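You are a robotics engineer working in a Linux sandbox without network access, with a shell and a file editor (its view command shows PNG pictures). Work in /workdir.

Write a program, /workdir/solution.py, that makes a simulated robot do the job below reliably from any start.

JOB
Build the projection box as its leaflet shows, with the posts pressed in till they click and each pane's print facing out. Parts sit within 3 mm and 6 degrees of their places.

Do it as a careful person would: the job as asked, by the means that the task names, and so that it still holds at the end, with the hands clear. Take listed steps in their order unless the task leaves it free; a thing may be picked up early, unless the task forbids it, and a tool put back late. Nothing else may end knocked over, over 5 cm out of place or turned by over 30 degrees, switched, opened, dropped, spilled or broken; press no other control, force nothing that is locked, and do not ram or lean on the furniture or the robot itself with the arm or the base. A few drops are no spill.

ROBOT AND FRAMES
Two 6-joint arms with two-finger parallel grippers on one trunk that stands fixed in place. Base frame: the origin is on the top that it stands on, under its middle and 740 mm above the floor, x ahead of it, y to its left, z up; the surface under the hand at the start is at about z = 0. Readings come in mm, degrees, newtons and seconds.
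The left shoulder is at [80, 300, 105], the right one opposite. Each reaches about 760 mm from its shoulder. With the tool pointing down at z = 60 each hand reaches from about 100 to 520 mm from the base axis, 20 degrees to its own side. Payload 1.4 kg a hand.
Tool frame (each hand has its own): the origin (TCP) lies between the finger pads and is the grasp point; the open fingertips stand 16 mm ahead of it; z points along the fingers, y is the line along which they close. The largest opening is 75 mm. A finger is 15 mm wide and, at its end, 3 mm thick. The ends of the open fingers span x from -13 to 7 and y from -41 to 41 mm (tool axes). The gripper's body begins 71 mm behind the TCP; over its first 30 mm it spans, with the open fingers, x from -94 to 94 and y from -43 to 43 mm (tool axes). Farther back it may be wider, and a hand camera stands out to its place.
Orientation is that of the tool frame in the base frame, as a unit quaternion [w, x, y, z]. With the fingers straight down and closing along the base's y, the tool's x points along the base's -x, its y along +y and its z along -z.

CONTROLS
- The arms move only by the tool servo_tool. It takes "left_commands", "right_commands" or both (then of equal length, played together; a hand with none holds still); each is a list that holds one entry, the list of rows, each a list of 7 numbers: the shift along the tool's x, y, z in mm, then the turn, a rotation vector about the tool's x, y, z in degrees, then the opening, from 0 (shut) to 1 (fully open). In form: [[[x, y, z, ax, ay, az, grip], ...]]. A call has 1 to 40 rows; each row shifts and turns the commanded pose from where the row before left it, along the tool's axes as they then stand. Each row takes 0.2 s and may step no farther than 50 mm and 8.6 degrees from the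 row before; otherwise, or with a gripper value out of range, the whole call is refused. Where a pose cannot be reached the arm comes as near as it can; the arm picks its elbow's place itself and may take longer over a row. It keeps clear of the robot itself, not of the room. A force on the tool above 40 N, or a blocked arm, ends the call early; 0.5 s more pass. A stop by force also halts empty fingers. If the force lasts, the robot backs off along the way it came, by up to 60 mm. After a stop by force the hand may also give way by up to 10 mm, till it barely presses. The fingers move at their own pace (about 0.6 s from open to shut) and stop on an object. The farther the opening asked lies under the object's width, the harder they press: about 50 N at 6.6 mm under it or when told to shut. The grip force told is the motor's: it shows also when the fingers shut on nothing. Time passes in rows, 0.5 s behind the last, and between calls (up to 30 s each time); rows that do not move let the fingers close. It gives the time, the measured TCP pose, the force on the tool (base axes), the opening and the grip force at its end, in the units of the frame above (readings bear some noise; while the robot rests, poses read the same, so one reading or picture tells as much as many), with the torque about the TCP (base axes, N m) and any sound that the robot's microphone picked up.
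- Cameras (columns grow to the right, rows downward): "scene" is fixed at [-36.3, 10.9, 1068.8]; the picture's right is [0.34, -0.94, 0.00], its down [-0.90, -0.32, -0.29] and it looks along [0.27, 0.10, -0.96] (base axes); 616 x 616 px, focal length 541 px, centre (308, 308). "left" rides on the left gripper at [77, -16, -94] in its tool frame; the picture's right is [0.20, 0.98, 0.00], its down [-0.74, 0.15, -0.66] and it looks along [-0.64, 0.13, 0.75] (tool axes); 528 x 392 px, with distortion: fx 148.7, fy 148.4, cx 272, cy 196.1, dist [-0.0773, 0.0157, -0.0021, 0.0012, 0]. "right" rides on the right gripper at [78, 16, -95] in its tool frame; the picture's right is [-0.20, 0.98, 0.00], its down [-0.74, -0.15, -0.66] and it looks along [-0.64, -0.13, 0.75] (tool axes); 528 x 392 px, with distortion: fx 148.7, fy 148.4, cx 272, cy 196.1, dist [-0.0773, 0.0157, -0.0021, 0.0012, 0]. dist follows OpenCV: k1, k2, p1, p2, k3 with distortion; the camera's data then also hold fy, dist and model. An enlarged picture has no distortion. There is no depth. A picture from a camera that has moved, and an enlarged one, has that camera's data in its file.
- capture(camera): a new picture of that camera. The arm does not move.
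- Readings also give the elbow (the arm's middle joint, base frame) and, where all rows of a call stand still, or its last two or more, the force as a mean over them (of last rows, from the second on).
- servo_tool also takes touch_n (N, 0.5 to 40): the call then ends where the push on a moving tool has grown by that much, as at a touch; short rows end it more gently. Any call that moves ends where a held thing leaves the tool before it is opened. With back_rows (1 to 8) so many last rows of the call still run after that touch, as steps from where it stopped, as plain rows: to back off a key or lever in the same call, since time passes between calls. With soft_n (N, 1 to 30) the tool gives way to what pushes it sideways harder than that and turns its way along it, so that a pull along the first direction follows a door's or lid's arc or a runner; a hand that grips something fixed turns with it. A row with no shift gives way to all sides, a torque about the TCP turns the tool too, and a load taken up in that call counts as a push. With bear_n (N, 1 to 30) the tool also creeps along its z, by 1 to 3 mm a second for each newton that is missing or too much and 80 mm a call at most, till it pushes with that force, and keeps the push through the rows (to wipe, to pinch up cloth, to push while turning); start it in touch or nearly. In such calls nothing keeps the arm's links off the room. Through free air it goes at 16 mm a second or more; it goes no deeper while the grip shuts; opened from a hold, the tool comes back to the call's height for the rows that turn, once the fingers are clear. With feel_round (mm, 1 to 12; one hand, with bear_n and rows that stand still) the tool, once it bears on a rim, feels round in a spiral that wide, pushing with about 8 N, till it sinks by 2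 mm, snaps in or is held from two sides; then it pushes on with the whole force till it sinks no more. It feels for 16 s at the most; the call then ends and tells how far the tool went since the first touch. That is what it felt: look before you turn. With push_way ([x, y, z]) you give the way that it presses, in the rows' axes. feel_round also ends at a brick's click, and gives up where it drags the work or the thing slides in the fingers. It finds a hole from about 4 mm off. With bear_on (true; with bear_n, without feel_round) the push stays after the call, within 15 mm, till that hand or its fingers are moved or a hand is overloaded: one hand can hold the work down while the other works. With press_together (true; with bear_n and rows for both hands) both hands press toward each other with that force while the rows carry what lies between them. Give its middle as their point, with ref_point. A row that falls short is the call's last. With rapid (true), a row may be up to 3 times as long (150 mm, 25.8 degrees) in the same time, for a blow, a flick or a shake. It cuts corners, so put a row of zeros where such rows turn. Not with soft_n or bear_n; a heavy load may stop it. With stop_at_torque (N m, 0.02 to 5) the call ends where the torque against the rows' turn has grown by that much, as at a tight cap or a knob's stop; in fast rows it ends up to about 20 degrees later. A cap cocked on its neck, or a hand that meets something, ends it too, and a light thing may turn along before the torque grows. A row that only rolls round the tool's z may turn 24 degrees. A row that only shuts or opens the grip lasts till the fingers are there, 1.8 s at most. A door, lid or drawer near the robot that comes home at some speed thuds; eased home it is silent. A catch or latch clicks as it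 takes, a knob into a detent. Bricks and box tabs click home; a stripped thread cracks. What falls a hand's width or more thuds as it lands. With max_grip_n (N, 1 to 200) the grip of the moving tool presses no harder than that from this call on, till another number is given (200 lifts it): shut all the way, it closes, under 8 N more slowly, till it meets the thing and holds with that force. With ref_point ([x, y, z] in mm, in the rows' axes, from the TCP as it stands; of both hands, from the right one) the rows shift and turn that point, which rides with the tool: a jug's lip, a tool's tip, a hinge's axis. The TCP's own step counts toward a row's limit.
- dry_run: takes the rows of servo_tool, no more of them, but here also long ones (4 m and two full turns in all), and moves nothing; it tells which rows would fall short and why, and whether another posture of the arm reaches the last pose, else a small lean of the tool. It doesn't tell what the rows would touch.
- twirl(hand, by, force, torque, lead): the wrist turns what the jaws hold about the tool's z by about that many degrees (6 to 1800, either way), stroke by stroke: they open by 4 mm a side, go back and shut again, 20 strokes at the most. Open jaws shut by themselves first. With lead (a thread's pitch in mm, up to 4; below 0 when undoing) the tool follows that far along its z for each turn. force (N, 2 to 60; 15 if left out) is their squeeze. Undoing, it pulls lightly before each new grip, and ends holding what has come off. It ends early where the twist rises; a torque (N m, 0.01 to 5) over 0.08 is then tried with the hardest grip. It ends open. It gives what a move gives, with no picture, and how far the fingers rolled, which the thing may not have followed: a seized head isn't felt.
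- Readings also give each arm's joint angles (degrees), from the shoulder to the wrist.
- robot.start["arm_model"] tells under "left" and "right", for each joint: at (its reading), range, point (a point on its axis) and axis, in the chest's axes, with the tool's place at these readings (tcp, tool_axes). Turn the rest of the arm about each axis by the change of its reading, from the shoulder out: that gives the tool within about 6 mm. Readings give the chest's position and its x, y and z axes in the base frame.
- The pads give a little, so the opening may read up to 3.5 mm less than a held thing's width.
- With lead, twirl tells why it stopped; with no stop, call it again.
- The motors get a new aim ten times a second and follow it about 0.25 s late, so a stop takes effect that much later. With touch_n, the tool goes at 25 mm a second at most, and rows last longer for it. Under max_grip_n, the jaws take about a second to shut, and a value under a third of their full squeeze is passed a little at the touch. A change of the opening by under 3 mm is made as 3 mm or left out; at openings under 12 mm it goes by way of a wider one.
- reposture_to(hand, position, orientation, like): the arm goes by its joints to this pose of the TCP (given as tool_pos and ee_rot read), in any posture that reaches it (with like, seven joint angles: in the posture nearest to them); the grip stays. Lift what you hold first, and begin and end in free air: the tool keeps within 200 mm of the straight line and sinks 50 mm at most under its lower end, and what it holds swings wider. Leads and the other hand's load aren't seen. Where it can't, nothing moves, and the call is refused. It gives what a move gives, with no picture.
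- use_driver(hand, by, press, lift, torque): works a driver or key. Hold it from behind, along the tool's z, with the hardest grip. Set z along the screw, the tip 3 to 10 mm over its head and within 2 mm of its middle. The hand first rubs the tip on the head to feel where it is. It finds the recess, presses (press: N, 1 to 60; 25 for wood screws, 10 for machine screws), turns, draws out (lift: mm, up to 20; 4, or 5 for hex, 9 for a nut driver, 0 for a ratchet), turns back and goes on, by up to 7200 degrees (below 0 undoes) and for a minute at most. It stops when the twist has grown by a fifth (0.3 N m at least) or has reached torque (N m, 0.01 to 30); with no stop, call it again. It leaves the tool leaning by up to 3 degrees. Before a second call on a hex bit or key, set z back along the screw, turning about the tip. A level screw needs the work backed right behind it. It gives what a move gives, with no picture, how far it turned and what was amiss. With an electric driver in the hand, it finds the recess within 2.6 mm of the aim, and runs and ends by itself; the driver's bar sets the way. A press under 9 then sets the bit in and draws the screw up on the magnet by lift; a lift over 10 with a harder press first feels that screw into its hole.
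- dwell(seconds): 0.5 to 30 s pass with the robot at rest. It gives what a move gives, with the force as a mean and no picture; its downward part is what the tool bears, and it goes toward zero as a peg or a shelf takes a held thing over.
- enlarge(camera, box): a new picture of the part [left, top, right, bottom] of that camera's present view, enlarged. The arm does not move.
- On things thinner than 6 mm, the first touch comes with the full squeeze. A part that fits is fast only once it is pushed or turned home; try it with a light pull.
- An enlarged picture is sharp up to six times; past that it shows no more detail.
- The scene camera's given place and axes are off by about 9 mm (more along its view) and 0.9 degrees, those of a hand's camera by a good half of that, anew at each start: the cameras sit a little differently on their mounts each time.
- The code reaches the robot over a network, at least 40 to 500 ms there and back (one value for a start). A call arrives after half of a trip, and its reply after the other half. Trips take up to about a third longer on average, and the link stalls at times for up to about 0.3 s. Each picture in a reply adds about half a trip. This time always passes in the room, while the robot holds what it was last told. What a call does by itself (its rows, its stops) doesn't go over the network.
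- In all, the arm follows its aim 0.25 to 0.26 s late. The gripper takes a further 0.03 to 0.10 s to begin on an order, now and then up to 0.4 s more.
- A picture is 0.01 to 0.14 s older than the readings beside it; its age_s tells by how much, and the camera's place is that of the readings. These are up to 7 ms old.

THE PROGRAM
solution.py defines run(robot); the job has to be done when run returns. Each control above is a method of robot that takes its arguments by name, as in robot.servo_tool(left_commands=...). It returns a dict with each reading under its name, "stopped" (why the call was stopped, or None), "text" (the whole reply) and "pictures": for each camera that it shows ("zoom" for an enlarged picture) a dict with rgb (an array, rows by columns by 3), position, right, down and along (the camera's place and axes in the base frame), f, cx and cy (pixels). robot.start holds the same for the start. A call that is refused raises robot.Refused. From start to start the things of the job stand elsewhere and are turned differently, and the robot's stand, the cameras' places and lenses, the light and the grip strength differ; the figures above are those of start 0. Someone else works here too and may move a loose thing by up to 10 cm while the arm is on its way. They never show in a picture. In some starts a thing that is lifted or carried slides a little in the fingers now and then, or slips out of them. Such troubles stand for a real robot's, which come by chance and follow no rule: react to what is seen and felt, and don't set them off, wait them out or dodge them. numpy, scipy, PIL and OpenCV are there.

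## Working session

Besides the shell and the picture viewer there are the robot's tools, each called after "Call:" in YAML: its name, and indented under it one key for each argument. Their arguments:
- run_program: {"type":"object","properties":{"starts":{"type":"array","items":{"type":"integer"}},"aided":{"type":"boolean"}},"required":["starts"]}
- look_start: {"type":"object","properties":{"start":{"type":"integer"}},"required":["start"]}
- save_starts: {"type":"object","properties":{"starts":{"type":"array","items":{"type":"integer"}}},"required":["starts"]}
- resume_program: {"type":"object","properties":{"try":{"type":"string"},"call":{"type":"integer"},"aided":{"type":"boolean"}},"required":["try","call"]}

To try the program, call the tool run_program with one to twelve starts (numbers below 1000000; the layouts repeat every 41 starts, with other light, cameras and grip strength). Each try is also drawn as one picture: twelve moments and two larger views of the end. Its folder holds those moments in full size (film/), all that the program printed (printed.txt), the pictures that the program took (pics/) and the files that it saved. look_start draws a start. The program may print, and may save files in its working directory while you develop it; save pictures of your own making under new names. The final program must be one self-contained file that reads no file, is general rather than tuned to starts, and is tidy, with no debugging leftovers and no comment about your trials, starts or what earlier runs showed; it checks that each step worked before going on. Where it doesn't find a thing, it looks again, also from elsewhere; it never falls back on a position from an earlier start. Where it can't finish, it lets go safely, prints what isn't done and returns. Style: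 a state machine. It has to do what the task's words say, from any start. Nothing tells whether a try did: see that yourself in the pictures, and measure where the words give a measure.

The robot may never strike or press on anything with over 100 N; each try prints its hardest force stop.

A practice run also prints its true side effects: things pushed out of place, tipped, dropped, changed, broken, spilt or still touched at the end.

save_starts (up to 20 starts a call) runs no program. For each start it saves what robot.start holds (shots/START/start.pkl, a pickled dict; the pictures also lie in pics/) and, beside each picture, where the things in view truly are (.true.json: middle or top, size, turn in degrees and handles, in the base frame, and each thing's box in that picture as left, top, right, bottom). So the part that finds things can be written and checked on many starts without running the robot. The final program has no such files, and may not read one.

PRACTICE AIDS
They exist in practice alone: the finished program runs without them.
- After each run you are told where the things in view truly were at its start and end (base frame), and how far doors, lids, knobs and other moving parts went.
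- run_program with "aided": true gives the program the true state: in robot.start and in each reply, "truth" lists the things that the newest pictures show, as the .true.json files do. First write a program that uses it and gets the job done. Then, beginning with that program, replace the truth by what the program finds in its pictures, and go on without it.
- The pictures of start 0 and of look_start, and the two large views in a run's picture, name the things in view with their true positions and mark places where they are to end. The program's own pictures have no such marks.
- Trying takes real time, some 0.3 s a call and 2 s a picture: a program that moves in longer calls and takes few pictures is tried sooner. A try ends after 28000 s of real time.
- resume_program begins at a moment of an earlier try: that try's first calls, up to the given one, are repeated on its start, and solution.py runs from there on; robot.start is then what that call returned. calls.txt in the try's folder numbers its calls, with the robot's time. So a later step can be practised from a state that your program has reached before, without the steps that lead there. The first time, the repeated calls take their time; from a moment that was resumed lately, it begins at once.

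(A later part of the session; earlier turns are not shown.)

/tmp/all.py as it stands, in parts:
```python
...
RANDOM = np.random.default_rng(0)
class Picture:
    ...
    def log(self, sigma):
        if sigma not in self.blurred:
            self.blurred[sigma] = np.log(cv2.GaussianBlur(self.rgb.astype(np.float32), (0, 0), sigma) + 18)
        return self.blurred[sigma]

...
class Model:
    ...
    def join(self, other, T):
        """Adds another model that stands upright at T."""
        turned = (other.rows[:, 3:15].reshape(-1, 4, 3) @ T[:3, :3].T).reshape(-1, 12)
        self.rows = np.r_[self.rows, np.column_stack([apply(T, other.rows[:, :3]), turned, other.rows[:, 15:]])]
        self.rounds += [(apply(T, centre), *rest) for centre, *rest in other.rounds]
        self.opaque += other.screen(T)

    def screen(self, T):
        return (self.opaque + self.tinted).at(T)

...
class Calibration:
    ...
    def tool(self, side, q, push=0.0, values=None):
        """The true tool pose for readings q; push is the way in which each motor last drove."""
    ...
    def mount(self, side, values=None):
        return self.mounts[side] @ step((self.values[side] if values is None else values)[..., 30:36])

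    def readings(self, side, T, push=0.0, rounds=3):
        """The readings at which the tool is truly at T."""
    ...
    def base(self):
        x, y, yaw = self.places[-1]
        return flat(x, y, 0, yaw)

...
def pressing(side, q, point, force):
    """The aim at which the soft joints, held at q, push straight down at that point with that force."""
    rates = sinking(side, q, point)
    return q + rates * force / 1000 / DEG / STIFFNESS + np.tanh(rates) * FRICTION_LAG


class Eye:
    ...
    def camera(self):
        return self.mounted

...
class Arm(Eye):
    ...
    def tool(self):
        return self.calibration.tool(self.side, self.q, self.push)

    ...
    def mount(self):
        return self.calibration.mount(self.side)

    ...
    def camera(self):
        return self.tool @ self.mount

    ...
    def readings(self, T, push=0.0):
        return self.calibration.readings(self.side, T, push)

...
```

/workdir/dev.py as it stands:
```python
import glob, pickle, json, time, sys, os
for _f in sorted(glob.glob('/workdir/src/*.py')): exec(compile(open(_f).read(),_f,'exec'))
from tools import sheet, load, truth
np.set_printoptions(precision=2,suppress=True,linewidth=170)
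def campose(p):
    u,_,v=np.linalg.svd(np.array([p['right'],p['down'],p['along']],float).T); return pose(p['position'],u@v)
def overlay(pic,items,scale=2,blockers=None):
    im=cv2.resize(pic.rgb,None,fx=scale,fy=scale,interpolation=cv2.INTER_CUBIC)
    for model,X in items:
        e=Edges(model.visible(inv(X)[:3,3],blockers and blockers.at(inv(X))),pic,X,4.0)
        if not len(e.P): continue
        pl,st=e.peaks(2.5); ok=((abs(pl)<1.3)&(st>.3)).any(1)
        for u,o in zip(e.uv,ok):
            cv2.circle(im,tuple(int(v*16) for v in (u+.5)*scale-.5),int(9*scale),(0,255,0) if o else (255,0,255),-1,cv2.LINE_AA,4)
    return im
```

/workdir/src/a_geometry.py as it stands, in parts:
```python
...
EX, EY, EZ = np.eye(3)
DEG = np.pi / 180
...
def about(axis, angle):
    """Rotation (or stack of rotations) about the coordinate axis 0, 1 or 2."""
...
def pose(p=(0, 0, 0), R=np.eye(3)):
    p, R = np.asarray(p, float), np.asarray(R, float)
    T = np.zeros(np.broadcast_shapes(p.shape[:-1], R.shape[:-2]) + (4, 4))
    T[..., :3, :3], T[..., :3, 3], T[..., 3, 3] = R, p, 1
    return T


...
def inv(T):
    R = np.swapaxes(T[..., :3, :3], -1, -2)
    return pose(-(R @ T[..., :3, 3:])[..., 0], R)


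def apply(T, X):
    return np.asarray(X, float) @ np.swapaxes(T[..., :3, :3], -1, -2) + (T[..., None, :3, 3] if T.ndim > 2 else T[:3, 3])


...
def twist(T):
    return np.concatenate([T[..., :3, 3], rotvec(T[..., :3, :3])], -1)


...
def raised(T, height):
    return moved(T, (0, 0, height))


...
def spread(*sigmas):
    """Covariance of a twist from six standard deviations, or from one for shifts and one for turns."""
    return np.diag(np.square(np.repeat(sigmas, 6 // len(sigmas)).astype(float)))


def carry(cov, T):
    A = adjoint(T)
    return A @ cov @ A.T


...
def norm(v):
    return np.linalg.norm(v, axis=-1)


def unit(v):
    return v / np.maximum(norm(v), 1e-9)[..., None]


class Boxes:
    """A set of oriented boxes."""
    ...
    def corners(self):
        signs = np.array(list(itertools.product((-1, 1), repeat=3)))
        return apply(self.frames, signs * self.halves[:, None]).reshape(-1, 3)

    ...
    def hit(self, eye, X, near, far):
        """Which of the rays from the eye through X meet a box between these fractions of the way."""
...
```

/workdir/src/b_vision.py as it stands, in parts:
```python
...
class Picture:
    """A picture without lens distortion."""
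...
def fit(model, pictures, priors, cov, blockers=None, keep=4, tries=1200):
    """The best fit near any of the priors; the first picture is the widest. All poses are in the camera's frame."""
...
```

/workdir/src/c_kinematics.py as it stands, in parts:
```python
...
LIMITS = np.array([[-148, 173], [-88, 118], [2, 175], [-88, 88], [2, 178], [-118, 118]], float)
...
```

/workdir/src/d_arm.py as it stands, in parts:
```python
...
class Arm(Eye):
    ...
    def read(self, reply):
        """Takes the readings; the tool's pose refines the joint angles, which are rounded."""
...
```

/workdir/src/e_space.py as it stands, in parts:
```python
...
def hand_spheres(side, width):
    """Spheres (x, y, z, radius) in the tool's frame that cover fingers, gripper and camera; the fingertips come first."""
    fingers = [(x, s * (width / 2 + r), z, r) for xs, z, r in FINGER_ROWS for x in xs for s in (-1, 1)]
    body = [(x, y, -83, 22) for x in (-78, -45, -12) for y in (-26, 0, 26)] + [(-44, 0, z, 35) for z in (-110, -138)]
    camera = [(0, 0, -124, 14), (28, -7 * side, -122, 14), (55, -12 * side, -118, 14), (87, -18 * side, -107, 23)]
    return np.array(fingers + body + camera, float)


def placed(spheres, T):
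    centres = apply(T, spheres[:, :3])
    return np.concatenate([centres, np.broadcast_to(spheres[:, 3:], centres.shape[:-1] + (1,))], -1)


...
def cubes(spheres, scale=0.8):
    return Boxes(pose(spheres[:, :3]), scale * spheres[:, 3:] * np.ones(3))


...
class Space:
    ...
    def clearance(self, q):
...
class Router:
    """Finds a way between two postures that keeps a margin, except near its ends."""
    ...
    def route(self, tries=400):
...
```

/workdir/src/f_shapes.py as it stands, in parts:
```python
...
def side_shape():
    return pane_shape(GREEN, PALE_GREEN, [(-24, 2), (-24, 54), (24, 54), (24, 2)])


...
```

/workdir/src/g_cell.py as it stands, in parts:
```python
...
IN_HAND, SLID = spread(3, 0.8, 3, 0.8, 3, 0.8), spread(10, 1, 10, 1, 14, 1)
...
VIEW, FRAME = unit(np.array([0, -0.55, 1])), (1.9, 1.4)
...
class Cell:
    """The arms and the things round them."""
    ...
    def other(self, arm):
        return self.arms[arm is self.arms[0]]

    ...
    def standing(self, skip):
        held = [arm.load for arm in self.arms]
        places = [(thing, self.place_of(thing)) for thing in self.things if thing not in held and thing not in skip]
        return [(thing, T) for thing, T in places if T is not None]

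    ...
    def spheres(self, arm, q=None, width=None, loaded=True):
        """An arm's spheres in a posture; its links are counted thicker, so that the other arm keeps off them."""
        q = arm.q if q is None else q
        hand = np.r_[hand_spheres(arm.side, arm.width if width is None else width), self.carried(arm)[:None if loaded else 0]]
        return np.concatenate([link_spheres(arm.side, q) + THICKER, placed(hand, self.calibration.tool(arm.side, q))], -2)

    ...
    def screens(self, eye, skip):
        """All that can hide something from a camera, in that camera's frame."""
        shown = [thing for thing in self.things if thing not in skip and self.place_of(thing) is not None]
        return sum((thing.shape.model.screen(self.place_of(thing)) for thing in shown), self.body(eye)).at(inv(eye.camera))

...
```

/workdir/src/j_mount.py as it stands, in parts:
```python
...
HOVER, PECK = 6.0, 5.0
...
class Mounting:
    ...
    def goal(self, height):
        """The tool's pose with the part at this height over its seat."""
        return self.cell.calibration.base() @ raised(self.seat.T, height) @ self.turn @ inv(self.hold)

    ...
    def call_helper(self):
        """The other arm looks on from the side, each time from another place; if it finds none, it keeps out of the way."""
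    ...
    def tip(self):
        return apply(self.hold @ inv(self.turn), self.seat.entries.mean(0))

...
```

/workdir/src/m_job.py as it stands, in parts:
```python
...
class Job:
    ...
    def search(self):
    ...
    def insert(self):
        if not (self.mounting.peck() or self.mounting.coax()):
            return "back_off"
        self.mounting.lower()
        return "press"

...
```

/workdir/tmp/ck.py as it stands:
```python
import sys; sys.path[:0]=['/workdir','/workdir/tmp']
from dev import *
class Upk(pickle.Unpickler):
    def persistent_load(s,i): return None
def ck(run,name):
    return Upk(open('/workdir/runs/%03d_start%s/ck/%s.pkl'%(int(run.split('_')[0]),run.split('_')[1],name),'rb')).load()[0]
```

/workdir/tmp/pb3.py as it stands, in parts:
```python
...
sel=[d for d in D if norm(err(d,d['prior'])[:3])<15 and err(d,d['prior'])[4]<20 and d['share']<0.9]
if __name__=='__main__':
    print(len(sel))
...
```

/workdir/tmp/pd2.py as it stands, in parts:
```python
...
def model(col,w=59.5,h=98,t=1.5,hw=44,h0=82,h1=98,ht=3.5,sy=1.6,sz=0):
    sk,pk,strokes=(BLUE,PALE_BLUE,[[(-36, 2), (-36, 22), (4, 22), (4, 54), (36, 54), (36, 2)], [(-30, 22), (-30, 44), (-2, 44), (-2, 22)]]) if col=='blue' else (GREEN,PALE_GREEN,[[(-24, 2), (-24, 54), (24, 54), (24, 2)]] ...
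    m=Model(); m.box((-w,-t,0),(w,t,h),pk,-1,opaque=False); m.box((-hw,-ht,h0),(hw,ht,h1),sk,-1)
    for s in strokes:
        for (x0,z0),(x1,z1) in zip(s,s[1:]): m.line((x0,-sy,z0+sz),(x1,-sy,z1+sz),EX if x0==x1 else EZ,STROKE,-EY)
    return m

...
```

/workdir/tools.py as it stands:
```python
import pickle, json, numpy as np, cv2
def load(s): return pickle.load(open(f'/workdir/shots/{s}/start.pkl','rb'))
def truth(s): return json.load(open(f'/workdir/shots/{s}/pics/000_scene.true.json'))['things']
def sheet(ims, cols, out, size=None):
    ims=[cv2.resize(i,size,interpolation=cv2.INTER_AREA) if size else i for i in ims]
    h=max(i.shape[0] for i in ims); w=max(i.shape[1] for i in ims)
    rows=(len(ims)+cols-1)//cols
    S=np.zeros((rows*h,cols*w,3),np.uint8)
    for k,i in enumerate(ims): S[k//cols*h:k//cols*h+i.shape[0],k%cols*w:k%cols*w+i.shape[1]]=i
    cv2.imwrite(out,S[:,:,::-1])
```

```bash
cd /workdir && cat > tmp/helpers.py <<'EOF'
import glob,re,sys
tot=0; out=[]
for d in sorted(glob.glob('runs/0[4-9]*_start*')):
    if int(d[5:8])<int(sys.argv[1]): continue
    try: L=open(d+'/log.txt').read().split('\n')
    except: continue
    eyes=None
    for l in L:
        if 'STATE present' in l: eyes=set(); at=l.split()[0]; miss=0; what=''
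        elif eyes is not None:
            m=re.search(r'over_base (left|right)',l)
            if m: eyes.add(m.group(1))
            m=re.search(r'fit\d+ over_base \w (\w+)',l)
            if m: what=m.group(1)
            if 'STATE back_off' in l: miss+=1
            if 'STATE release' in l or 'STATE recover' in l:
                if eyes:
                    tot+=1
                    if len(eyes)==1: out.append((d[5:],at,what,list(eyes)[0],miss,l.split()[3]))
                eyes=None
print(tot,len(out))
for o in out: print(*o)
EOF
python3 tmp/helpers.py 43; sed -n '195,250p' src/f_shapes.py; sed -n '60,213p' src/d_arm.py | grep -n "def " 
```

```text
466 13
043_start35 548 top left 0 release
043_start9 675 green left 0 release
045_start4 687 top right 0 release
046_start29 514 top right 0 release
046_start36 600 top right 0 release
050_start303 491 green right 0 release
050_start304 590 green left 0 release
050_start305 516 top right 5 recover
050_start305 598 top right 5 recover
050_start305 694 top right 0 release
051_start305 570 top right 1 release
051_start306 476 green right 0 release
051_start316 638 top right 0 release
    model = Model()
    for x, y in CORNERS:
        lo, hi = np.sort([[1.9 * x, 1.9 * y, 0], [10 * x, 10 * y, POST_HEIGHT - 1.4]], 0)
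        model.box(lo, hi, DARK, skip=lambda a, b: min(abs(a[0]), abs(a[1])) < 5 and a[2] != b[2], opaque=False)
    for R, side in itertools.product(about(2, (0, 90, 180, 270)), (-1, 1)):
        model.line(R @ (10, 1.9 * side, 1), R @ (10, 1.9 * side, POST_HEIGHT - 3), R @ (0, -side, 0), CREASE, R @ EX)
    model.opaque += Boxes.spanning((-10, -10, 0), (10, 10, POST_HEIGHT - 1.4))
    model.box((-6, -6, -10.8), (6, 6, 0), DARK, skip=lambda a, b: a[2] == b[2] == 0)
    model.cylinder(0, 0, (POST_HEIGHT, 110.5), 3, CREASE)
    model.circle((0, 0, 112), 1.5, CREASE, EZ)
    model.circle((0, 0, 110.5), 3, CREASE, EZ)
    shape = Shape(model, Boxes.spanning((-10, -10, 0), (10, 10, POST_HEIGHT), (-3, -3, -12), (3, 3, 112)),
                  [(DARK, [(0, 0, 50)] + spots((-5, 5), (-5, 5), (8, 35, 65, 92)))], 4)
    shape.rest(yaws=range(0, 90, 18), height=8.0)
    shape.rest((0, 90, 0), range(0, 360, 12))
    shape.socket, shape.tumble = Boxes.spanning((-13, -13, -13), (13, 13, -0.3)), 0.15
    shape.reversal = pose((0, 0, POST_HEIGHT - 1.4), about(0, 180))
    shape.pinch([(0, 0, 85)], EY, -EZ, range(-130, 131, 10), 20, 0.0, (0, 90))
    shape.pinch([(0, 0, 50), (0, 0, 15)], EY, EX, [a + b for a in range(-45, 46, 15) for b in (0, 180)], 20, 0.8, (0, 90))
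    return shape


def pane_shape(solid_kind, sheet_kind, *strokes):
    """A pane with its print, given as runs of (x, z) points, on the face toward -y."""
    model = Model()
    sheet = (-59.5, -1.5, 0), (59.5, 1.5, 97.3)
    model.box(*sheet, sheet_kind, -1, opaque=False)
    model.box((-44, -3.5, 80), (44, 3.5, 98), solid_kind, -1)
    model.tinted = Boxes.spanning(*sheet)
    for stroke in strokes:
        for (x0, z0), (x1, z1) in zip(stroke, stroke[1:]):
            model.line((x0, -1.8, z0 - 0.3), (x1, -1.8, z1 - 0.3), EX if x0 == x1 else EZ, STROKE, -EY)
    shape = Shape(model, model.tinted + model.opaque, [(solid_kind, spots((0, -35, -18, 18, 35), [0], (96, 85)))], face=EY)
    shape.socket, shape.tumble = Boxes.spanning((-65, -7, 0), (-40, 7, 20), (40, -7, 0), (65, 7, 20)), 0.22
    shape.rest(yaws=range(-174, 0, 12), height=8.0)
    shape.lettering = np.array([spots(np.arange(-18, 19), [-3.5], [z]) for z in (86, 88, 90, 92)], float)
    for side in (-1, 1):
        shape.rest((90 * side, 0, 0), height=2.0)
        shape.scrape(spots(range(-36, 37, 6), [1.5 * side], [89]), EZ, -side * EY, [0], 18, 1.5)
        shape.scrape(spots((-12, 0, 12), [1.5 * side], [89]), EZ, -side * EY, (-20, 20), 18, 4.0)
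    shape.lean((53, 0, 0), (-53, 0, 0))
    shape.pinch([(0, 0, 90)], EY, -EZ, range(-80, 81, 5), 7, 0.0)
    shape.pinch([(-28, 0, 90), (28, 0, 90)], EY, -EZ, range(-100, 101, 10), 7, 0.3)
    shape.pinch([(x, 0, z) for x in (-47, 47) for z in (15, 60)], EY, -EZ, range(-150, 181, 30), 3, 1.0, leeway=0)
    return shape


def front_shape():
    return pane_shape(BLUE, PALE_BLUE, [(-36, 2), (-36, 22), (4, 22), (4, 54), (36, 54), (36, 2)],
                      [(-30, 22), (-30, 44), (-2, 44), (-2, 22)])


def side_shape():
    return pane_shape(GREEN, PALE_GREEN, [(-24, 2), (-24, 54), (24, 54), (24, 2)])


11:    def __init__(self, robot, name, calibration):
20:    def read(self, reply):
33:    def tool(self):
37:    def mount(self):
41:    def camera(self):
44:    def doubt(self):
47:    def readings(self, T, push=0.0):
50:    def rows(self, aims):
59:    def drive(self, aims, **options):
77:    def anchor(self):
88:    def follow(self, path, relax=True, **options):
101:    def relax(self):
104:    def swing(self, corners, speed=1.0):
116:    def glide(self, T, pace=6.0, relax=True, **options):
123:    def settle(self, T, tolerance=1.5):
132:    def nudge(self, change):
142:    def lean(self, angle):
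147:    def press(self, point, force):
152:    def fingers(self, opening):
```

```bash
cd /workdir && cat > tmp/why.py <<'EOF'
import sys; sys.path.insert(0,'/workdir/tmp')
from ck import *
import dev, os
cases=[('43_9',675),('50_303',491),('50_304',590),('51_306',476),('51_316',638),('51_305',570),('46_29',514),('46_36',600),('45_4',687),('43_35',548)]
def after(run,n):
    d='/workdir/runs/%03d_start%s/ck'%(int(run.split('_')[0]),run.split('_')[1])
    c=sorted((int(f.split('_')[0]),f[:-4]) for f in os.listdir(d) if 'align' in f and int(f.split('_')[0])>n); return c[0][1]
def get(run,n):
    job=ck(run,after(run,n)); m=job.mounting; m.views=[]; m.helper=None
    for t in job.cell.things:
        if not hasattr(t,'rack'): t.rack=Boxes()
    return job,m
if __name__=='__main__':
  _vp=Cell.viewpoint
  def vp(s,*a,**k):
    t=time.time()
    try: q=_vp(s,*a,**k)
    except Trouble as e: print('    viewpoint fails',e); raise
    print('    view',q.round(),'%.1fs'%(time.time()-t)); return q
  Cell.viewpoint=vp
  def go(s,arm,q,opening=None,efforts=((25,500),)):
    space=s.space(arm,opening); t=time.time()
    for margin,tries in efforts if space.clearance(q)>0 else ():
        if Router(space,arm.q,q,margin).route(tries) is not None: print('    route at',margin,'%.1fs'%(time.time()-t)); return True
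    print('    no route','%.1fs'%(time.time()-t),space.clearance(q),space.clearance(arm.q)); return False
  Cell.go=go
  for run,n in cases:
    try: job,m=get(run,n)
    except Exception as e: print(run,'cannot load',e); continue
    print(run,m.thing.name,m.arm.name,'base',job.cell.calibration.base()[:3,3].round(),'tool',m.arm.tool[:3,3].round(),'z',m.arm.tool[:3,2].round(1),'helper q',job.cell.other(m.arm).q.round())
    try: m.call_helper()
    except Exception as e: print('    exc',repr(e))
EOF
timeout 570 python3 tmp/why.py
```

```text
43_9 green pane left base [ 254. -206.    0.] tool [ 194. -225.  219.] z [ 0.3 -0.7 -0.7] helper q [-28. -35.  95.  60.  90.  -0.]
    viewpoint fails no place to look from
    route at 25 0.0s
50_303 green pane right base [246. 123.   0.] tool [180. 128. 219.] z [ 0.1  0.6 -0.8] helper q [-25. -35.  95.  60.  90.   0.]
    view [ 96. -57. 111.  81. 112.  18.] 0.5s
    route at 25 0.2s
50_304 green pane left base [ 245. -175.    0.] tool [ 187. -200.  212.] z [ 0.3 -0.6 -0.8] helper q [-28. -34.  95.  60.  91.   1.]
    viewpoint fails no place to look from
    route at 25 0.0s
51_306 green pane right base [267. 138.   0.] tool [200. 137. 231.] z [ 0.1  0.5 -0.8] helper q [-25. -35.  95.  60.  90.  -0.]
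    view [ 24. -53. 105.  82.  89. -13.] 0.4s
    route at 25 0.0s
51_316 top left base [331. 186.   0.] tool [370. 187. 166.] z [ 0.3 -0.  -0.9] helper q [ 23.  32.  85.  53.  25. 101.]
    view [22. 29. 95. 26. 27. 99.] 0.4s
    route at 25 0.0s
    exc AttributeError("'NoneType' object has no attribute 'enlarge'")
51_305 top left base [213. 100.   0.] tool [252.  93. 163.] z [ 0.2 -0.1 -1. ] helper q [ 15.  14. 109.  63.  23.  30.]
    view [  36.  -17.   98.   71.   40. -103.] 1.1s
    route at 25 0.0s
    exc AttributeError("'NoneType' object has no attribute 'enlarge'")
46_29 top left base [331. 186.   0.] tool [371. 188. 169.] z [ 0.3 -0.  -1. ] helper q [  49.   -4.  104.   34.   58. -112.]
    view [  30.    7.   78.   56.   31. -100.] 0.5s
    route at 25 0.0s
    exc AttributeError("'NoneType' object has no attribute 'enlarge'")
46_36 top left base [284. 127.   0.] tool [286.  91. 163.] z [ 0.1 -0.3 -0.9] helper q [ 21.  -9. 100.  54.  55.  57.]
    view [ 21.  -7. 125.  29.  39.  66.] 1.3s
    route at 25 0.0s
    exc AttributeError("'NoneType' object has no attribute 'enlarge'")
45_4 top left base [199.  40.   0.] tool [175.   5. 167.] z [-0.2 -0.3 -0.9] helper q [  5.   6. 123.  78.  35.  73.]
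    view [ 14.   3. 105.  63.  34.  48.] 1.4s
    route at 25 0.0s
    exc AttributeError("'NoneType' object has no attribute 'enlarge'")
43_35 top right base [ 380. -151.    0.] tool [ 413. -168.  162.] z [ 0.5 -0.2 -0.9] helper q [ 21.  31. 102.  -8.  29. 107.]
    view [12. 34. 80. 54. 27. 67.] 0.7s
    route at 25 0.0s
    exc AttributeError("'NoneType' object has no attribute 'enlarge'")
```

```bash
cd /workdir && cat > tmp/why2.py <<'EOF'
import sys; sys.path.insert(0,'/workdir/tmp')
from why import *
for run,n in cases[:4]:
    job,m=get(run,n); cell=job.cell; helper=cell.other(m.arm); seat=m.seat; B=cell.calibration.base()
    entries=apply(B@raised(seat.T,seat.depth),seat.entries)
    points=np.r_[entries+3*EZ,entries+3*EZ,apply(B@raised(seat.T,seat.depth+HOVER),m.thing.shape.corners[::2])]
    postures=[m.arm.readings(m.goal(h)) for h in (0,seat.depth/2)]
    pr=[pressing(m.arm.side,postures[0],m.tip(),f) for f in seat.forces[1::2]]
    print(run,'own cam',m.arm.camera[:3,3].round(),'entries',entries.round().tolist(),'scene',cell.scene.camera[:3,3].round())
    print('  scene hidden',cell.screens(cell.scene,[m.thing]).hit(np.zeros(3),apply(inv(cell.scene.camera),points),0,.97).astype(int))
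    for name,ps in (('all',postures+pr),('nopress',postures),('none',[])):
        space=cell.space(helper)
        if ps: space.other=np.r_[space.other,np.nan_to_num(np.concatenate([cell.spheres(m.arm,q) for q in ps]))]
        row=[]
        for d in (200,260,320,400,500):
            q,C=cell.postures(helper,points.mean(0),d); c=np.concatenate([space.clearance(x) for x in np.array_split(q,len(q)//400+1)])
            row.append('%d: %d/%d/%d/%d max %.0f'%(d,len(q),(c>8).sum(),(c>16).sum(),(c>26).sum(),c.max()))
        print('  ',name,' | '.join(row),'now %.0f'%space.clearance(helper.q))
EOF
timeout 570 python3 tmp/why2.py
```

```text
43_9 own cam [ 136. -120.  235.] entries [[172.0, -176.0, 118.0], [216.0, -285.0, 118.0]] scene [ -23. -709.  964.]
  scene hidden [1 0 1 0 1 1 0 0 1 1 1 1]Traceback (most recent call last):
  File "/workdir/tmp/why2.py", line 17, in <module>
    row.append('%d: %d/%d/%d/%d max %.0f'%(d,len(q),(c>8).sum(),(c>16).sum(),(c>26).sum(),c.max()))
                                                                                          ~~~~~^^
    return umr_maximum(a, axis, None, out, keepdims, initial, where)
ValueError: zero-size array to reduction operation maximum which has no identity
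```

```bash
cd /workdir && sed -i 's/c.max()))/c.max(initial=-99)))/' tmp/why2.py && timeout 570 python3 tmp/why2.py
```

```text
43_9 own cam [ 136. -120.  235.] entries [[172.0, -176.0, 118.0], [216.0, -285.0, 118.0]] scene [ -23. -709.  964.]
  scene hidden [1 0 1 0 1 1 0 0 1 1 1 1]
   all 200: 126/0/0/0 max -3 | 260: 11/0/0/0 max -5 | 320: 0/0/0/0 max -99 | 400: 0/0/0/0 max -99 | 500: 0/0/0/0 max -99 now 53
   nopress 200: 139/0/0/0 max -6 | 260: 16/0/0/0 max -2 | 320: 2/0/0/0 max -39 | 400: 0/0/0/0 max -99 | 500: 0/0/0/0 max -99 now 53
   none 200: 140/3/1/0 max 17 | 260: 14/0/0/0 max -6 | 320: 1/0/0/0 max -75 | 400: 0/0/0/0 max -99 | 500: 0/0/0/0 max -99 now 53
50_303 own cam [143.  17. 245.] entries [[192.0, 192.0, 118.0], [172.0, 76.0, 118.0]] scene [-389.  991. 1475.]
  scene hidden [0 1 0 1 0 0 1 1 1 1 1 1]
   all 200: 1085/18/5/0 max 25 | 260: 204/7/4/1 max 27 | 320: 47/4/0/0 max 14 | 400: 3/0/0/0 max -1 | 500: 0/0/0/0 max -99 now 90
   nopress 200: 1063/33/8/2 max 29 | 260: 255/11/5/2 max 43 | 320: 33/2/1/1 max 30 | 400: 4/1/0/0 max 14 | 500: 0/0/0/0 max -99 now 90
   none 200: 1071/134/66/16 max 40 | 260: 240/35/16/6 max 46 | 320: 47/6/3/2 max 36 | 400: 5/2/1/1 max 28 | 500: 0/0/0/0 max -99 now 90
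50_304 own cam [ 120. -100.  240.] entries [[161.0, -152.0, 118.0], [214.0, -257.0, 118.0]] scene [ -51. -342. 1093.]
  scene hidden [1 1 1 1 1 1 1 1 1 1 1 0]
   all 200: 951/15/5/0 max 23 | 260: 151/2/0/0 max 10 | 320: 25/0/0/0 max -4 | 400: 1/0/0/0 max -24 | 500: 0/0/0/0 max -99 now 65
   nopress 200: 982/12/3/0 max 25 | 260: 171/3/1/0 max 18 | 320: 27/2/1/0 max 20 | 400: 4/0/0/0 max -25 | 500: 0/0/0/0 max -99 now 65
   none 200: 942/22/10/2 max 31 | 260: 172/1/0/0 max 11 | 320: 29/1/0/0 max 12 | 400: 1/0/0/0 max -44 | 500: 0/0/0/0 max -99 now 65
51_306 own cam [167.  26. 266.] entries [[210.0, 206.0, 118.0], [194.0, 89.0, 118.0]] scene [ -51.  431. 1344.]
  scene hidden [1 1 1 1 1 1 1 1 0 0 1 1]
   all 200: 1166/37/9/0 max 25 | 260: 233/9/4/0 max 20 | 320: 60/6/3/1 max 27 | 400: 5/0/0/0 max -1 | 500: 0/0/0/0 max -99 now 87
   nopress 200: 1187/55/20/6 max 34 | 260: 253/14/2/0 max 24 | 320: 45/2/0/0 max 15 | 400: 5/0/0/0 max -15 | 500: 0/0/0/0 max -99 now 87
   none 200: 1220/208/119/41 max 50 | 260: 260/44/22/10 max 48 | 320: 44/10/7/2 max 32 | 400: 6/4/3/1 max 43 | 500: 0/0/0/0 max -99 now 87
```

```bash
cd /workdir && grep -n "^LIMITS" -A2 src/c_kinematics.py; cat > tmp/why3.py <<'EOF'
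import sys; sys.path.insert(0,'/workdir/tmp')
from why import *
for run,n in cases[:4]:
    job,m=get(run,n); cell=job.cell; helper=cell.other(m.arm); seat=m.seat; B=cell.calibration.base()
    entries=apply(B@raised(seat.T,seat.depth),seat.entries)
    points=np.r_[entries+3*EZ,entries+3*EZ,apply(B@raised(seat.T,seat.depth+HOVER),m.thing.shape.corners[::2])]
    postures=[m.arm.readings(m.goal(h)) for h in (0,seat.depth/2)]
    pr=[pressing(m.arm.side,postures[0],m.tip(),f) for f in seat.forces[1::2]]
    space=cell.space(helper); space.other=np.r_[space.other,np.nan_to_num(np.concatenate([cell.spheres(m.arm,q) for q in postures+pr]))]
    t=time.time()
    q=RANDOM.uniform(np.maximum(LIMITS[:,0]+6,(-100,-200,-200,-200,-200,-200)),np.minimum(LIMITS[:,1]-6,(125,200,200,200,200,200)),(150000,6))
    C=cell.calibration.tool(helper.side,q)@helper.mount
    seen=apply(inv(C),entries); mid=seen.mean(1); face=(B@seat.T)[:3,:3]@EY; rays=unit(entries.mean(0)-C[:,:3,3])
    ok=(abs(seen[...,:2])<seen[...,2:]*(1.5,1.15)).all((1,2))&(norm(mid)<480)&(norm(mid)>120)
    q,C,mid,rays=q[ok],C[ok],mid[ok],rays[ok]; t1=time.time()-t
    c=np.concatenate([space.clearance(x) for x in np.array_split(q,len(q)//400+1)])
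    print(run,len(q),(c>16).sum(),(c>26).sum(),'%.1f %.1f s'%(t1,time.time()-t))
    screens=sum((th.shape.model.screen(T) for th,T in cell.standing([m.thing])),cell.stand+cubes(cell.spheres(m.arm,loaded=False)))
    hand=hand_spheres(helper.side,helper.width)[:-2]; out=[]
    for k in np.flatnonzero(c>16):
        hid=(screens+cubes(placed(hand,C[k]@inv(helper.mount)))).hit(C[k,:3,3],points,0,.97)
        out.append((hid.mean(),k))
    out.sort()
    for h,k in out[:8]: print('   hid %.2f'%h,'q',q[k].round(),'eye',C[k,:3,3].round(),'d %d'%norm(mid[k]),'uv',(mid[k,:2]/mid[k,2]).round(2),'face %.2f'%abs(rays[k]@face),'off %d'%(np.arccos(unit(mid[k])@VIEW)/DEG),'c %d'%c[k])
EOF
timeout 570 python3 tmp/why3.py
```

```text
6:LIMITS = np.array([[-148, 173], [-88, 118], [2, 175], [-88, 88], [2, 178], [-118, 118]], float)
7-UPPER_ARM, FOREARM, WRIST, HAND = np.array([[0, 0, 264], [245, 0, 60], [0, 0, -74], [44, 0, 166.3]])
8-SHOULDER = 20 * EX
43_9 1669 152 116 0.5 0.9 s
   hid 0.00 q [-74.  23. 108.  69.  35. 108.] eye [ 292. -617.  185.] d 404 uv [-0.92  0.46] face 0.14 off 62 c 18
   hid 0.00 q [ 9.  2. 70. 77. 66. 90.] eye [ 332. -108.  417.] d 351 uv [-1.26  0.33] face 0.49 off 63 c 19
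   hid 0.00 q [ 62. -67.  95.  82.  81.  62.] eye [ -64. -286.  361.] d 358 uv [-0.96 -0.05] face 0.72 off 49 c 68
   hid 0.00 q [-92.  10.  99.  75.  60. 107.] eye [ 184. -651.  240.] d 438 uv [-1.31  0.36] face 0.39 off 65 c 78
   hid 0.00 q [-29.  31.  94.  75.  41.  93.] eye [ 465. -358.  193.] d 308 uv [-1.18  0.35] face 0.66 off 63 c 19
   hid 0.00 q [-72.  -6. 121.  73.  58. -98.] eye [  85. -523.  115.] d 311 uv [1.19 0.16] face 0.68 off 59 c 46
   hid 0.00 q [-29.  38.  85.  81.   8.  76.] eye [ 467. -404.  258.] d 352 uv [-1.4   0.66] face 0.53 off 72 c 32
   hid 0.00 q [-27.  16. 101.  78.  53. 102.] eye [ 433. -329.  222.] d 278 uv [-0.84  0.28] face 0.66 off 56 c 30
50_303 3155 429 336 0.4 1.1 s
   hid 0.00 q [ 87. -43. 130.  81.  90. -43.] eye [128. 270. 211.] d 173 uv [ 0.74 -0.23] face 0.44 off 38 c 19
   hid 0.00 q [-32.  13.  87.  80.  34.  98.] eye [432. 378. 359.] d 424 uv [0.96 0.18] face 0.48 off 55 c 67
   hid 0.00 q [ 22. -72. 101.  69.  68.  85.] eye [-59. 203. 425.] d 396 uv [ 0.98 -0.14] face 0.63 off 47 c 67
   hid 0.00 q [ -24.   -3.  111.   45.   60. -106.] eye [377. 495. 190.] d 416 uv [-1.15  0.81] face 0.31 off 73 c 97
   hid 0.00 q [ -26.   25.   87.   64.   52. -109.] eye [426. 514. 110.] d 451 uv [-1.23  0.49] face 0.39 off 67 c 40
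   hid 0.00 q [ 54. -74. 117.  68.  93.  60.] eye [-16. 227. 307.] d 289 uv [ 0.69 -0.58] face 0.73 off 30 c 34
   hid 0.00 q [-10.  -3. 113.  81.  64. 110.] eye [368. 219. 242.] d 239 uv [ 0.81 -0.16] face 0.71 off 42 c 26
   hid 0.00 q [  -5.    9.   89.   77.   43. -111.] eye [425. 347. 197.] d 332 uv [-1.01  0.02] face 0.61 off 52 c 72
50_304 3347 280 230 0.4 1.1 s
   hid 0.00 q [ 46. -81. 121.  67. 105. -49.] eye [  87. -413.  240.] d 261 uv [ 0.65 -0.46] face 0.70 off 30 c 36
   hid 0.00 q [ 21. -78. 119.  52.  83. -87.] eye [ 120. -403.  337.] d 303 uv [ 1.19 -0.2 ] face 0.49 off 51 c 17
   hid 0.00 q [-62. -24. 126.  80.  81. -80.] eye [   7. -453.  194.] d 315 uv [0.94 0.24] face 0.86 off 56 c 35
   hid 0.00 q [117. -81.  92.  60. 109. 100.] eye [   5. -421.  464.] d 446 uv [-0.86  0.58] face 0.58 off 65 c 24
   hid 0.00 q [ 29. -73. 104.  82.  96. -20.] eye [  -7. -379.  244.] d 290 uv [ 0.42 -0.72] face 0.87 off 20 c 25
   hid 0.00 q [-54. -50. 122.  58.  49. -97.] eye [ 115. -482.  258.] d 319 uv [1.27 0.26] face 0.59 off 62 c 52
   hid 0.00 q [ 74. -78. 113.  56.  94.  93.] eye [ -59. -256.  387.] d 367 uv [-0.66  0.27] face 0.66 off 52 c 45
   hid 0.00 q [-24. -23. 136.  57.  67. 106.] eye [ 314. -275.  216.] d 175 uv [-1.01  0.13] face 0.47 off 55 c 22
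51_306 3242 400 315 0.5 1.2 s
   hid 0.00 q [ 66. -53.  92.  73.  61.  55.] eye [-71. 267. 412.] d 418 uv [1.12 0.2 ] face 0.69 off 59 c 75
   hid 0.00 q [ 72. -73.  91.  77.  78.  65.] eye [-91. 356. 393.] d 452 uv [ 0.98 -0.  ] face 0.71 off 51 c 52
   hid 0.00 q [117. -53.  78.  74. 103.  83.] eye [-44. 320. 491.] d 478 uv [1.12 0.41] face 0.56 off 64 c 80
   hid 0.00 q [  1. -61.  96.  70.  35.  76.] eye [-48. 175. 454.] d 420 uv [0.88 0.17] face 0.60 off 53 c 58
   hid 0.00 q [-58.  19. 119.  57.  21.  86.] eye [337. 508. 217.] d 397 uv [1.35 0.18] face 0.21 off 62 c 16
   hid 0.00 q [  7. -59.  82.  79.  44.  53.] eye [-91. 193. 427.] d 428 uv [ 1.32 -0.27] face 0.69 off 53 c 60
   hid 0.00 q [ 58. -82. 121.  78.  66.   7.] eye [-27. 326. 210.] d 305 uv [ 0.82 -0.3 ] face 0.83 off 39 c 26
   hid 0.00 q [-14.  -5. 119.  25.   8. 104.] eye [342. 263. 368.] d 308 uv [1.16 0.4 ] face 0.39 off 64 c 68
```

```bash
cd /workdir && sed -n '/^class Picture/,/^    def project/p' src/b_vision.py; cat runs/057_start1034/pics/657_zoom.json; echo; cat > tmp/pivot.py <<'EOF'
import sys; sys.path.insert(0,'/workdir/tmp')
from why import *
def pic(n,d='/workdir/runs/057_start1034/pics'):
    f=glob.glob(d+'/%03d_*.png'%n)[0]; j=json.load(open(f[:-3]+'json')); j['rgb']=cv2.imread(f)[:,:,::-1].copy()
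    if 'focal' in j: j['f']=j['focal']
    return Picture(j)
job,m=get('43_9',675); cell=job.cell; arm=m.arm; thing=m.thing; thing.shape=side_shape(); model=thing.shape.model
screens=cubes(placed(hand_spheres(arm.side,5)[:-2],inv(arm.mount)))
p=pic(657); best=None
for k in range(0,33*2):
    G=thing.shape.grasps; 
cands=[G for G in thing.shape.grasps if abs(G[0,3])<1 and abs(G[2,3]-90)<1 and abs(G[1,1])>.9]
X0=[inv(arm.mount)@inv(G) for G in cands]
f=fit(model,[p],X0,carry(IN_HAND,cands[0]),screens,8,800); hold=arm.mount@f.X
print('start',f.score,f.share,f.count,inv(hold)[:3,3].round(),inv(hold)[:3,2].round(2))
ims=[overlay(p,[(model,f.X)],1,screens)]
for n in map(int,sys.argv[1:]):
    p=pic(n); X=inv(arm.mount)@hold; t=time.time()
    a=fit(model,[p],[X],carry(IN_HAND,inv(hold)),screens,tries=2500)
    b=fit(model,[p],[X],carry(SLID,inv(hold)),screens,8,5000); t1=time.time()-t
    c=fit(model,[p],[inv(arm.mount)@pose(R=about(1,an))@hold for an in range(-90,91,15)],carry(spread(6,1,6,1,8,1),inv(hold)),screens,6,2000)
    print(n,*['%.2f/%.2f/%d %s |'%(g.score,g.share,g.count,twist(arm.mount@g.X@inv(hold))[[0,2,4]].round()) for g in (a,b,c)],'%.1f %.1f'%(t1,time.time()-t-t1))
    ims.append(overlay(p,[(model,c.X)],1,screens))
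sheet(ims,3,'/workdir/tmp/v.png',(528,392))
EOF
timeout 570 python3 tmp/pivot.py 694 713 729 732 754 778 796 860 903 925 943 | cut -c1-200
```

```text
class Picture:
    """A picture without lens distortion."""

    def __init__(self, data):
        self.f = np.array([data["f"], data.get("fy", data["f"])], float)
        self.centre = np.array([data["cx"], data["cy"]]) - 0.5
        self.rgb = np.ascontiguousarray(data["rgb"])
        if data.get("dist") is not None:
            K = np.array([[self.f[0], 0, self.centre[0]], [0, self.f[1], self.centre[1]], [0, 0, 1]])
            self.rgb = cv2.undistort(self.rgb, K, np.array(data["dist"], float))
        self.size = np.array(self.rgb.shape[1::-1])
        self.blurred = {}

    def log(self, sigma):
        if sigma not in self.blurred:
            self.blurred[sigma] = np.log(cv2.GaussianBlur(self.rgb.astype(np.float32), (0, 0), sigma) + 18)
        return self.blurred[sigma]

    def tint(self, kind):
        """How much each pixel has of a colour, from 0 to 1."""
        r, g, b = np.moveaxis(self.log(0.8), -1, 0)
        grey, yellow = (r + g + b) / 3, np.minimum(r, g) - b
        return np.clip({ORANGE: (r - g - 0.25) / 0.3, BLUE: (b - np.maximum(r, g) - 0.16) / 0.25,
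                        GREEN: (g - np.maximum(r, b) - 0.12) / 0.25, YELLOW: (yellow - 0.45) / 0.4,
                        PALE_YELLOW: (yellow - 0.1 - 2 * np.maximum(r - g - 0.1, 0)) / 0.2,
                        DARK: (np.percentile(grey, 65) - grey - 0.55) / 0.5,
                        BRIGHT: (grey - np.median(grey) + 0.1 - 2 * np.maximum(b - r - 0.1, 0)) / 0.3}[kind], 0, 1)

    def uncovered(self, boxes):
        """1 where a pixel's ray passes all these boxes of the camera's frame, else 0."""
        mask = np.ones(self.rgb.shape[:2], np.uint8)
        for corners in boxes.corners().reshape(-1, 8, 3):
            if corners[:, 2].min() > 1:
                cv2.fillConvexPoly(mask, cv2.convexHull(np.clip(self.project(corners), -9999, 9999).astype(np.int32)), 0)
        return mask

    def project(self, X):
{"position": [303.8, 62.8, 375.4], "right": [-0.0558, -0.1168, -0.9915], "down": [0.6094, 0.7827, -0.1266], "along": [0.7909, -0.6113, 0.0276], "f": 257.2, "cx": 238.8, "cy": 354.9, "age_s": 0.044}Traceback (most recent call last):
  File "/workdir/tmp/pivot.py", line 14, in <module>
    f=fit(model,[p],X0,carry(IN_HAND,cands[0]),screens,8,800); hold=arm.mount@f.X
                                     ~~~~~^^^
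IndexError: list index out of range
```

```bash
cd /workdir && sed -n '/    def pinch/,/    def scrape/p' src/f_shapes.py | head -24; sed -i 's/^cands=.*/cands=[G for G in thing.shape.grasps if abs(G[0,3])<12 and abs(G[2,3]-90)<14 and abs(G[1,1])>.9 and G[2,2]<-.3]/' tmp/pivot.py && timeout 570 python3 tmp/pivot.py 694 713 729 732 754 778 796 860 903 925 943 | cut -c1-200
```

```text
    def pinch(self, points, across, along, pitches, width, cost, turns=(0,), leeway=10, depth=3):
        """Adds grasps that close across an axis at these points, with the fingers pitched about it."""
        backs, ways = np.arange(0, leeway + 1, 2.0), np.arange(5, 81, 5.0)
        for point, pitch, flip in itertools.product(points, pitches, (1, -1)):
            y = flip * np.array(across, float)
            z = rot(np.multiply(across, pitch)) @ along
            R = np.column_stack([np.cross(y, z), y, z])
            options = pose(point - R @ (-3, 0, depth) - backs[:, None] * z, R)
            clear = self.clearance(options, width + 4) > 1.5
            G = options[clear.argmax()]
            way, rise = self.exit(G @ backed(ways), ways, width), self.exit(moved(G, ways[:, None] * EZ), ways, width)
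            if clear.any() and way > 0:
                self.add_grasps(pose(R=about(2, turns)) @ G, width, cost + 0.05 * backs[clear.argmax()], max(way, 30),
                                rise if cost < 1 else np.nan, 0.0)

    def scrape(self, points, across, along, pitches, width, cost):
start 0.8566642396315873 0.8888888888888888 198 [ 3.  2. 86.] [-0.7   0.01 -0.71]
694 0.56/0.72/194 [ 6.  6. 17.] | 0.81/0.82/174 [-2. -2. 23.] | 0.83/0.83/173 [-2. -2. 23.] | 1.0 1.2
713 0.67/0.83/173 [ 7.  6. 17.] | 0.84/0.86/195 [-3. -2. 24.] | 0.85/0.86/195 [-3. -2. 25.] | 0.8 1.0
729 0.65/0.87/181 [-1. -2. 21.] | 0.89/0.90/180 [-2. -1. 23.] | 0.89/0.90/180 [-2. -1. 23.] | 0.9 1.2
732 0.69/0.85/191 [ 6.  6. 16.] | 0.87/0.88/185 [-2. -2. 23.] | 0.89/0.89/185 [-2. -2. 23.] | 1.0 1.2
754 0.17/0.21/183 [-1. -1. -3.] | 0.21/0.23/81 [ -9.  13. -11.] | 0.81/0.83/177 [-4.  2. 42.] | 0.8 1.1
778 0.23/0.27/151 [-1.  2. -1.] | 0.68/0.79/184 [-3.  4. 42.] | 0.76/0.78/184 [-4.  2. 43.] | 0.8 1.1
796 0.23/0.26/160 [-0. -0. -3.] | 0.34/0.41/160 [ 23.   2. -37.] | 0.67/0.69/170 [-7. -6. 54.] | 0.8 1.0
860 0.26/0.32/173 [-4.  0. -4.] | 0.38/0.44/194 [ 21.  -8. -34.] | 0.74/0.77/152 [-8. -3. 56.] | 0.9 1.1
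903 0.30/0.38/164 [-7. -2. -2.] | 0.34/0.41/181 [ 18.   6. -33.] | 0.71/0.74/153 [-9. -3. 56.] | 1.0 1.1
925 0.28/0.36/169 [-7. -2. -2.] | 0.40/0.47/189 [ 22.  -1. -35.] | 0.82/0.84/155 [-8. -3. 56.] | 1.0 1.1
943 0.27/0.32/175 [-4. -0. -3.] | 0.39/0.45/188 [ 23.   2. -35.] | 0.84/0.86/155 [-8. -3. 56.] | 1.0 1.1
```

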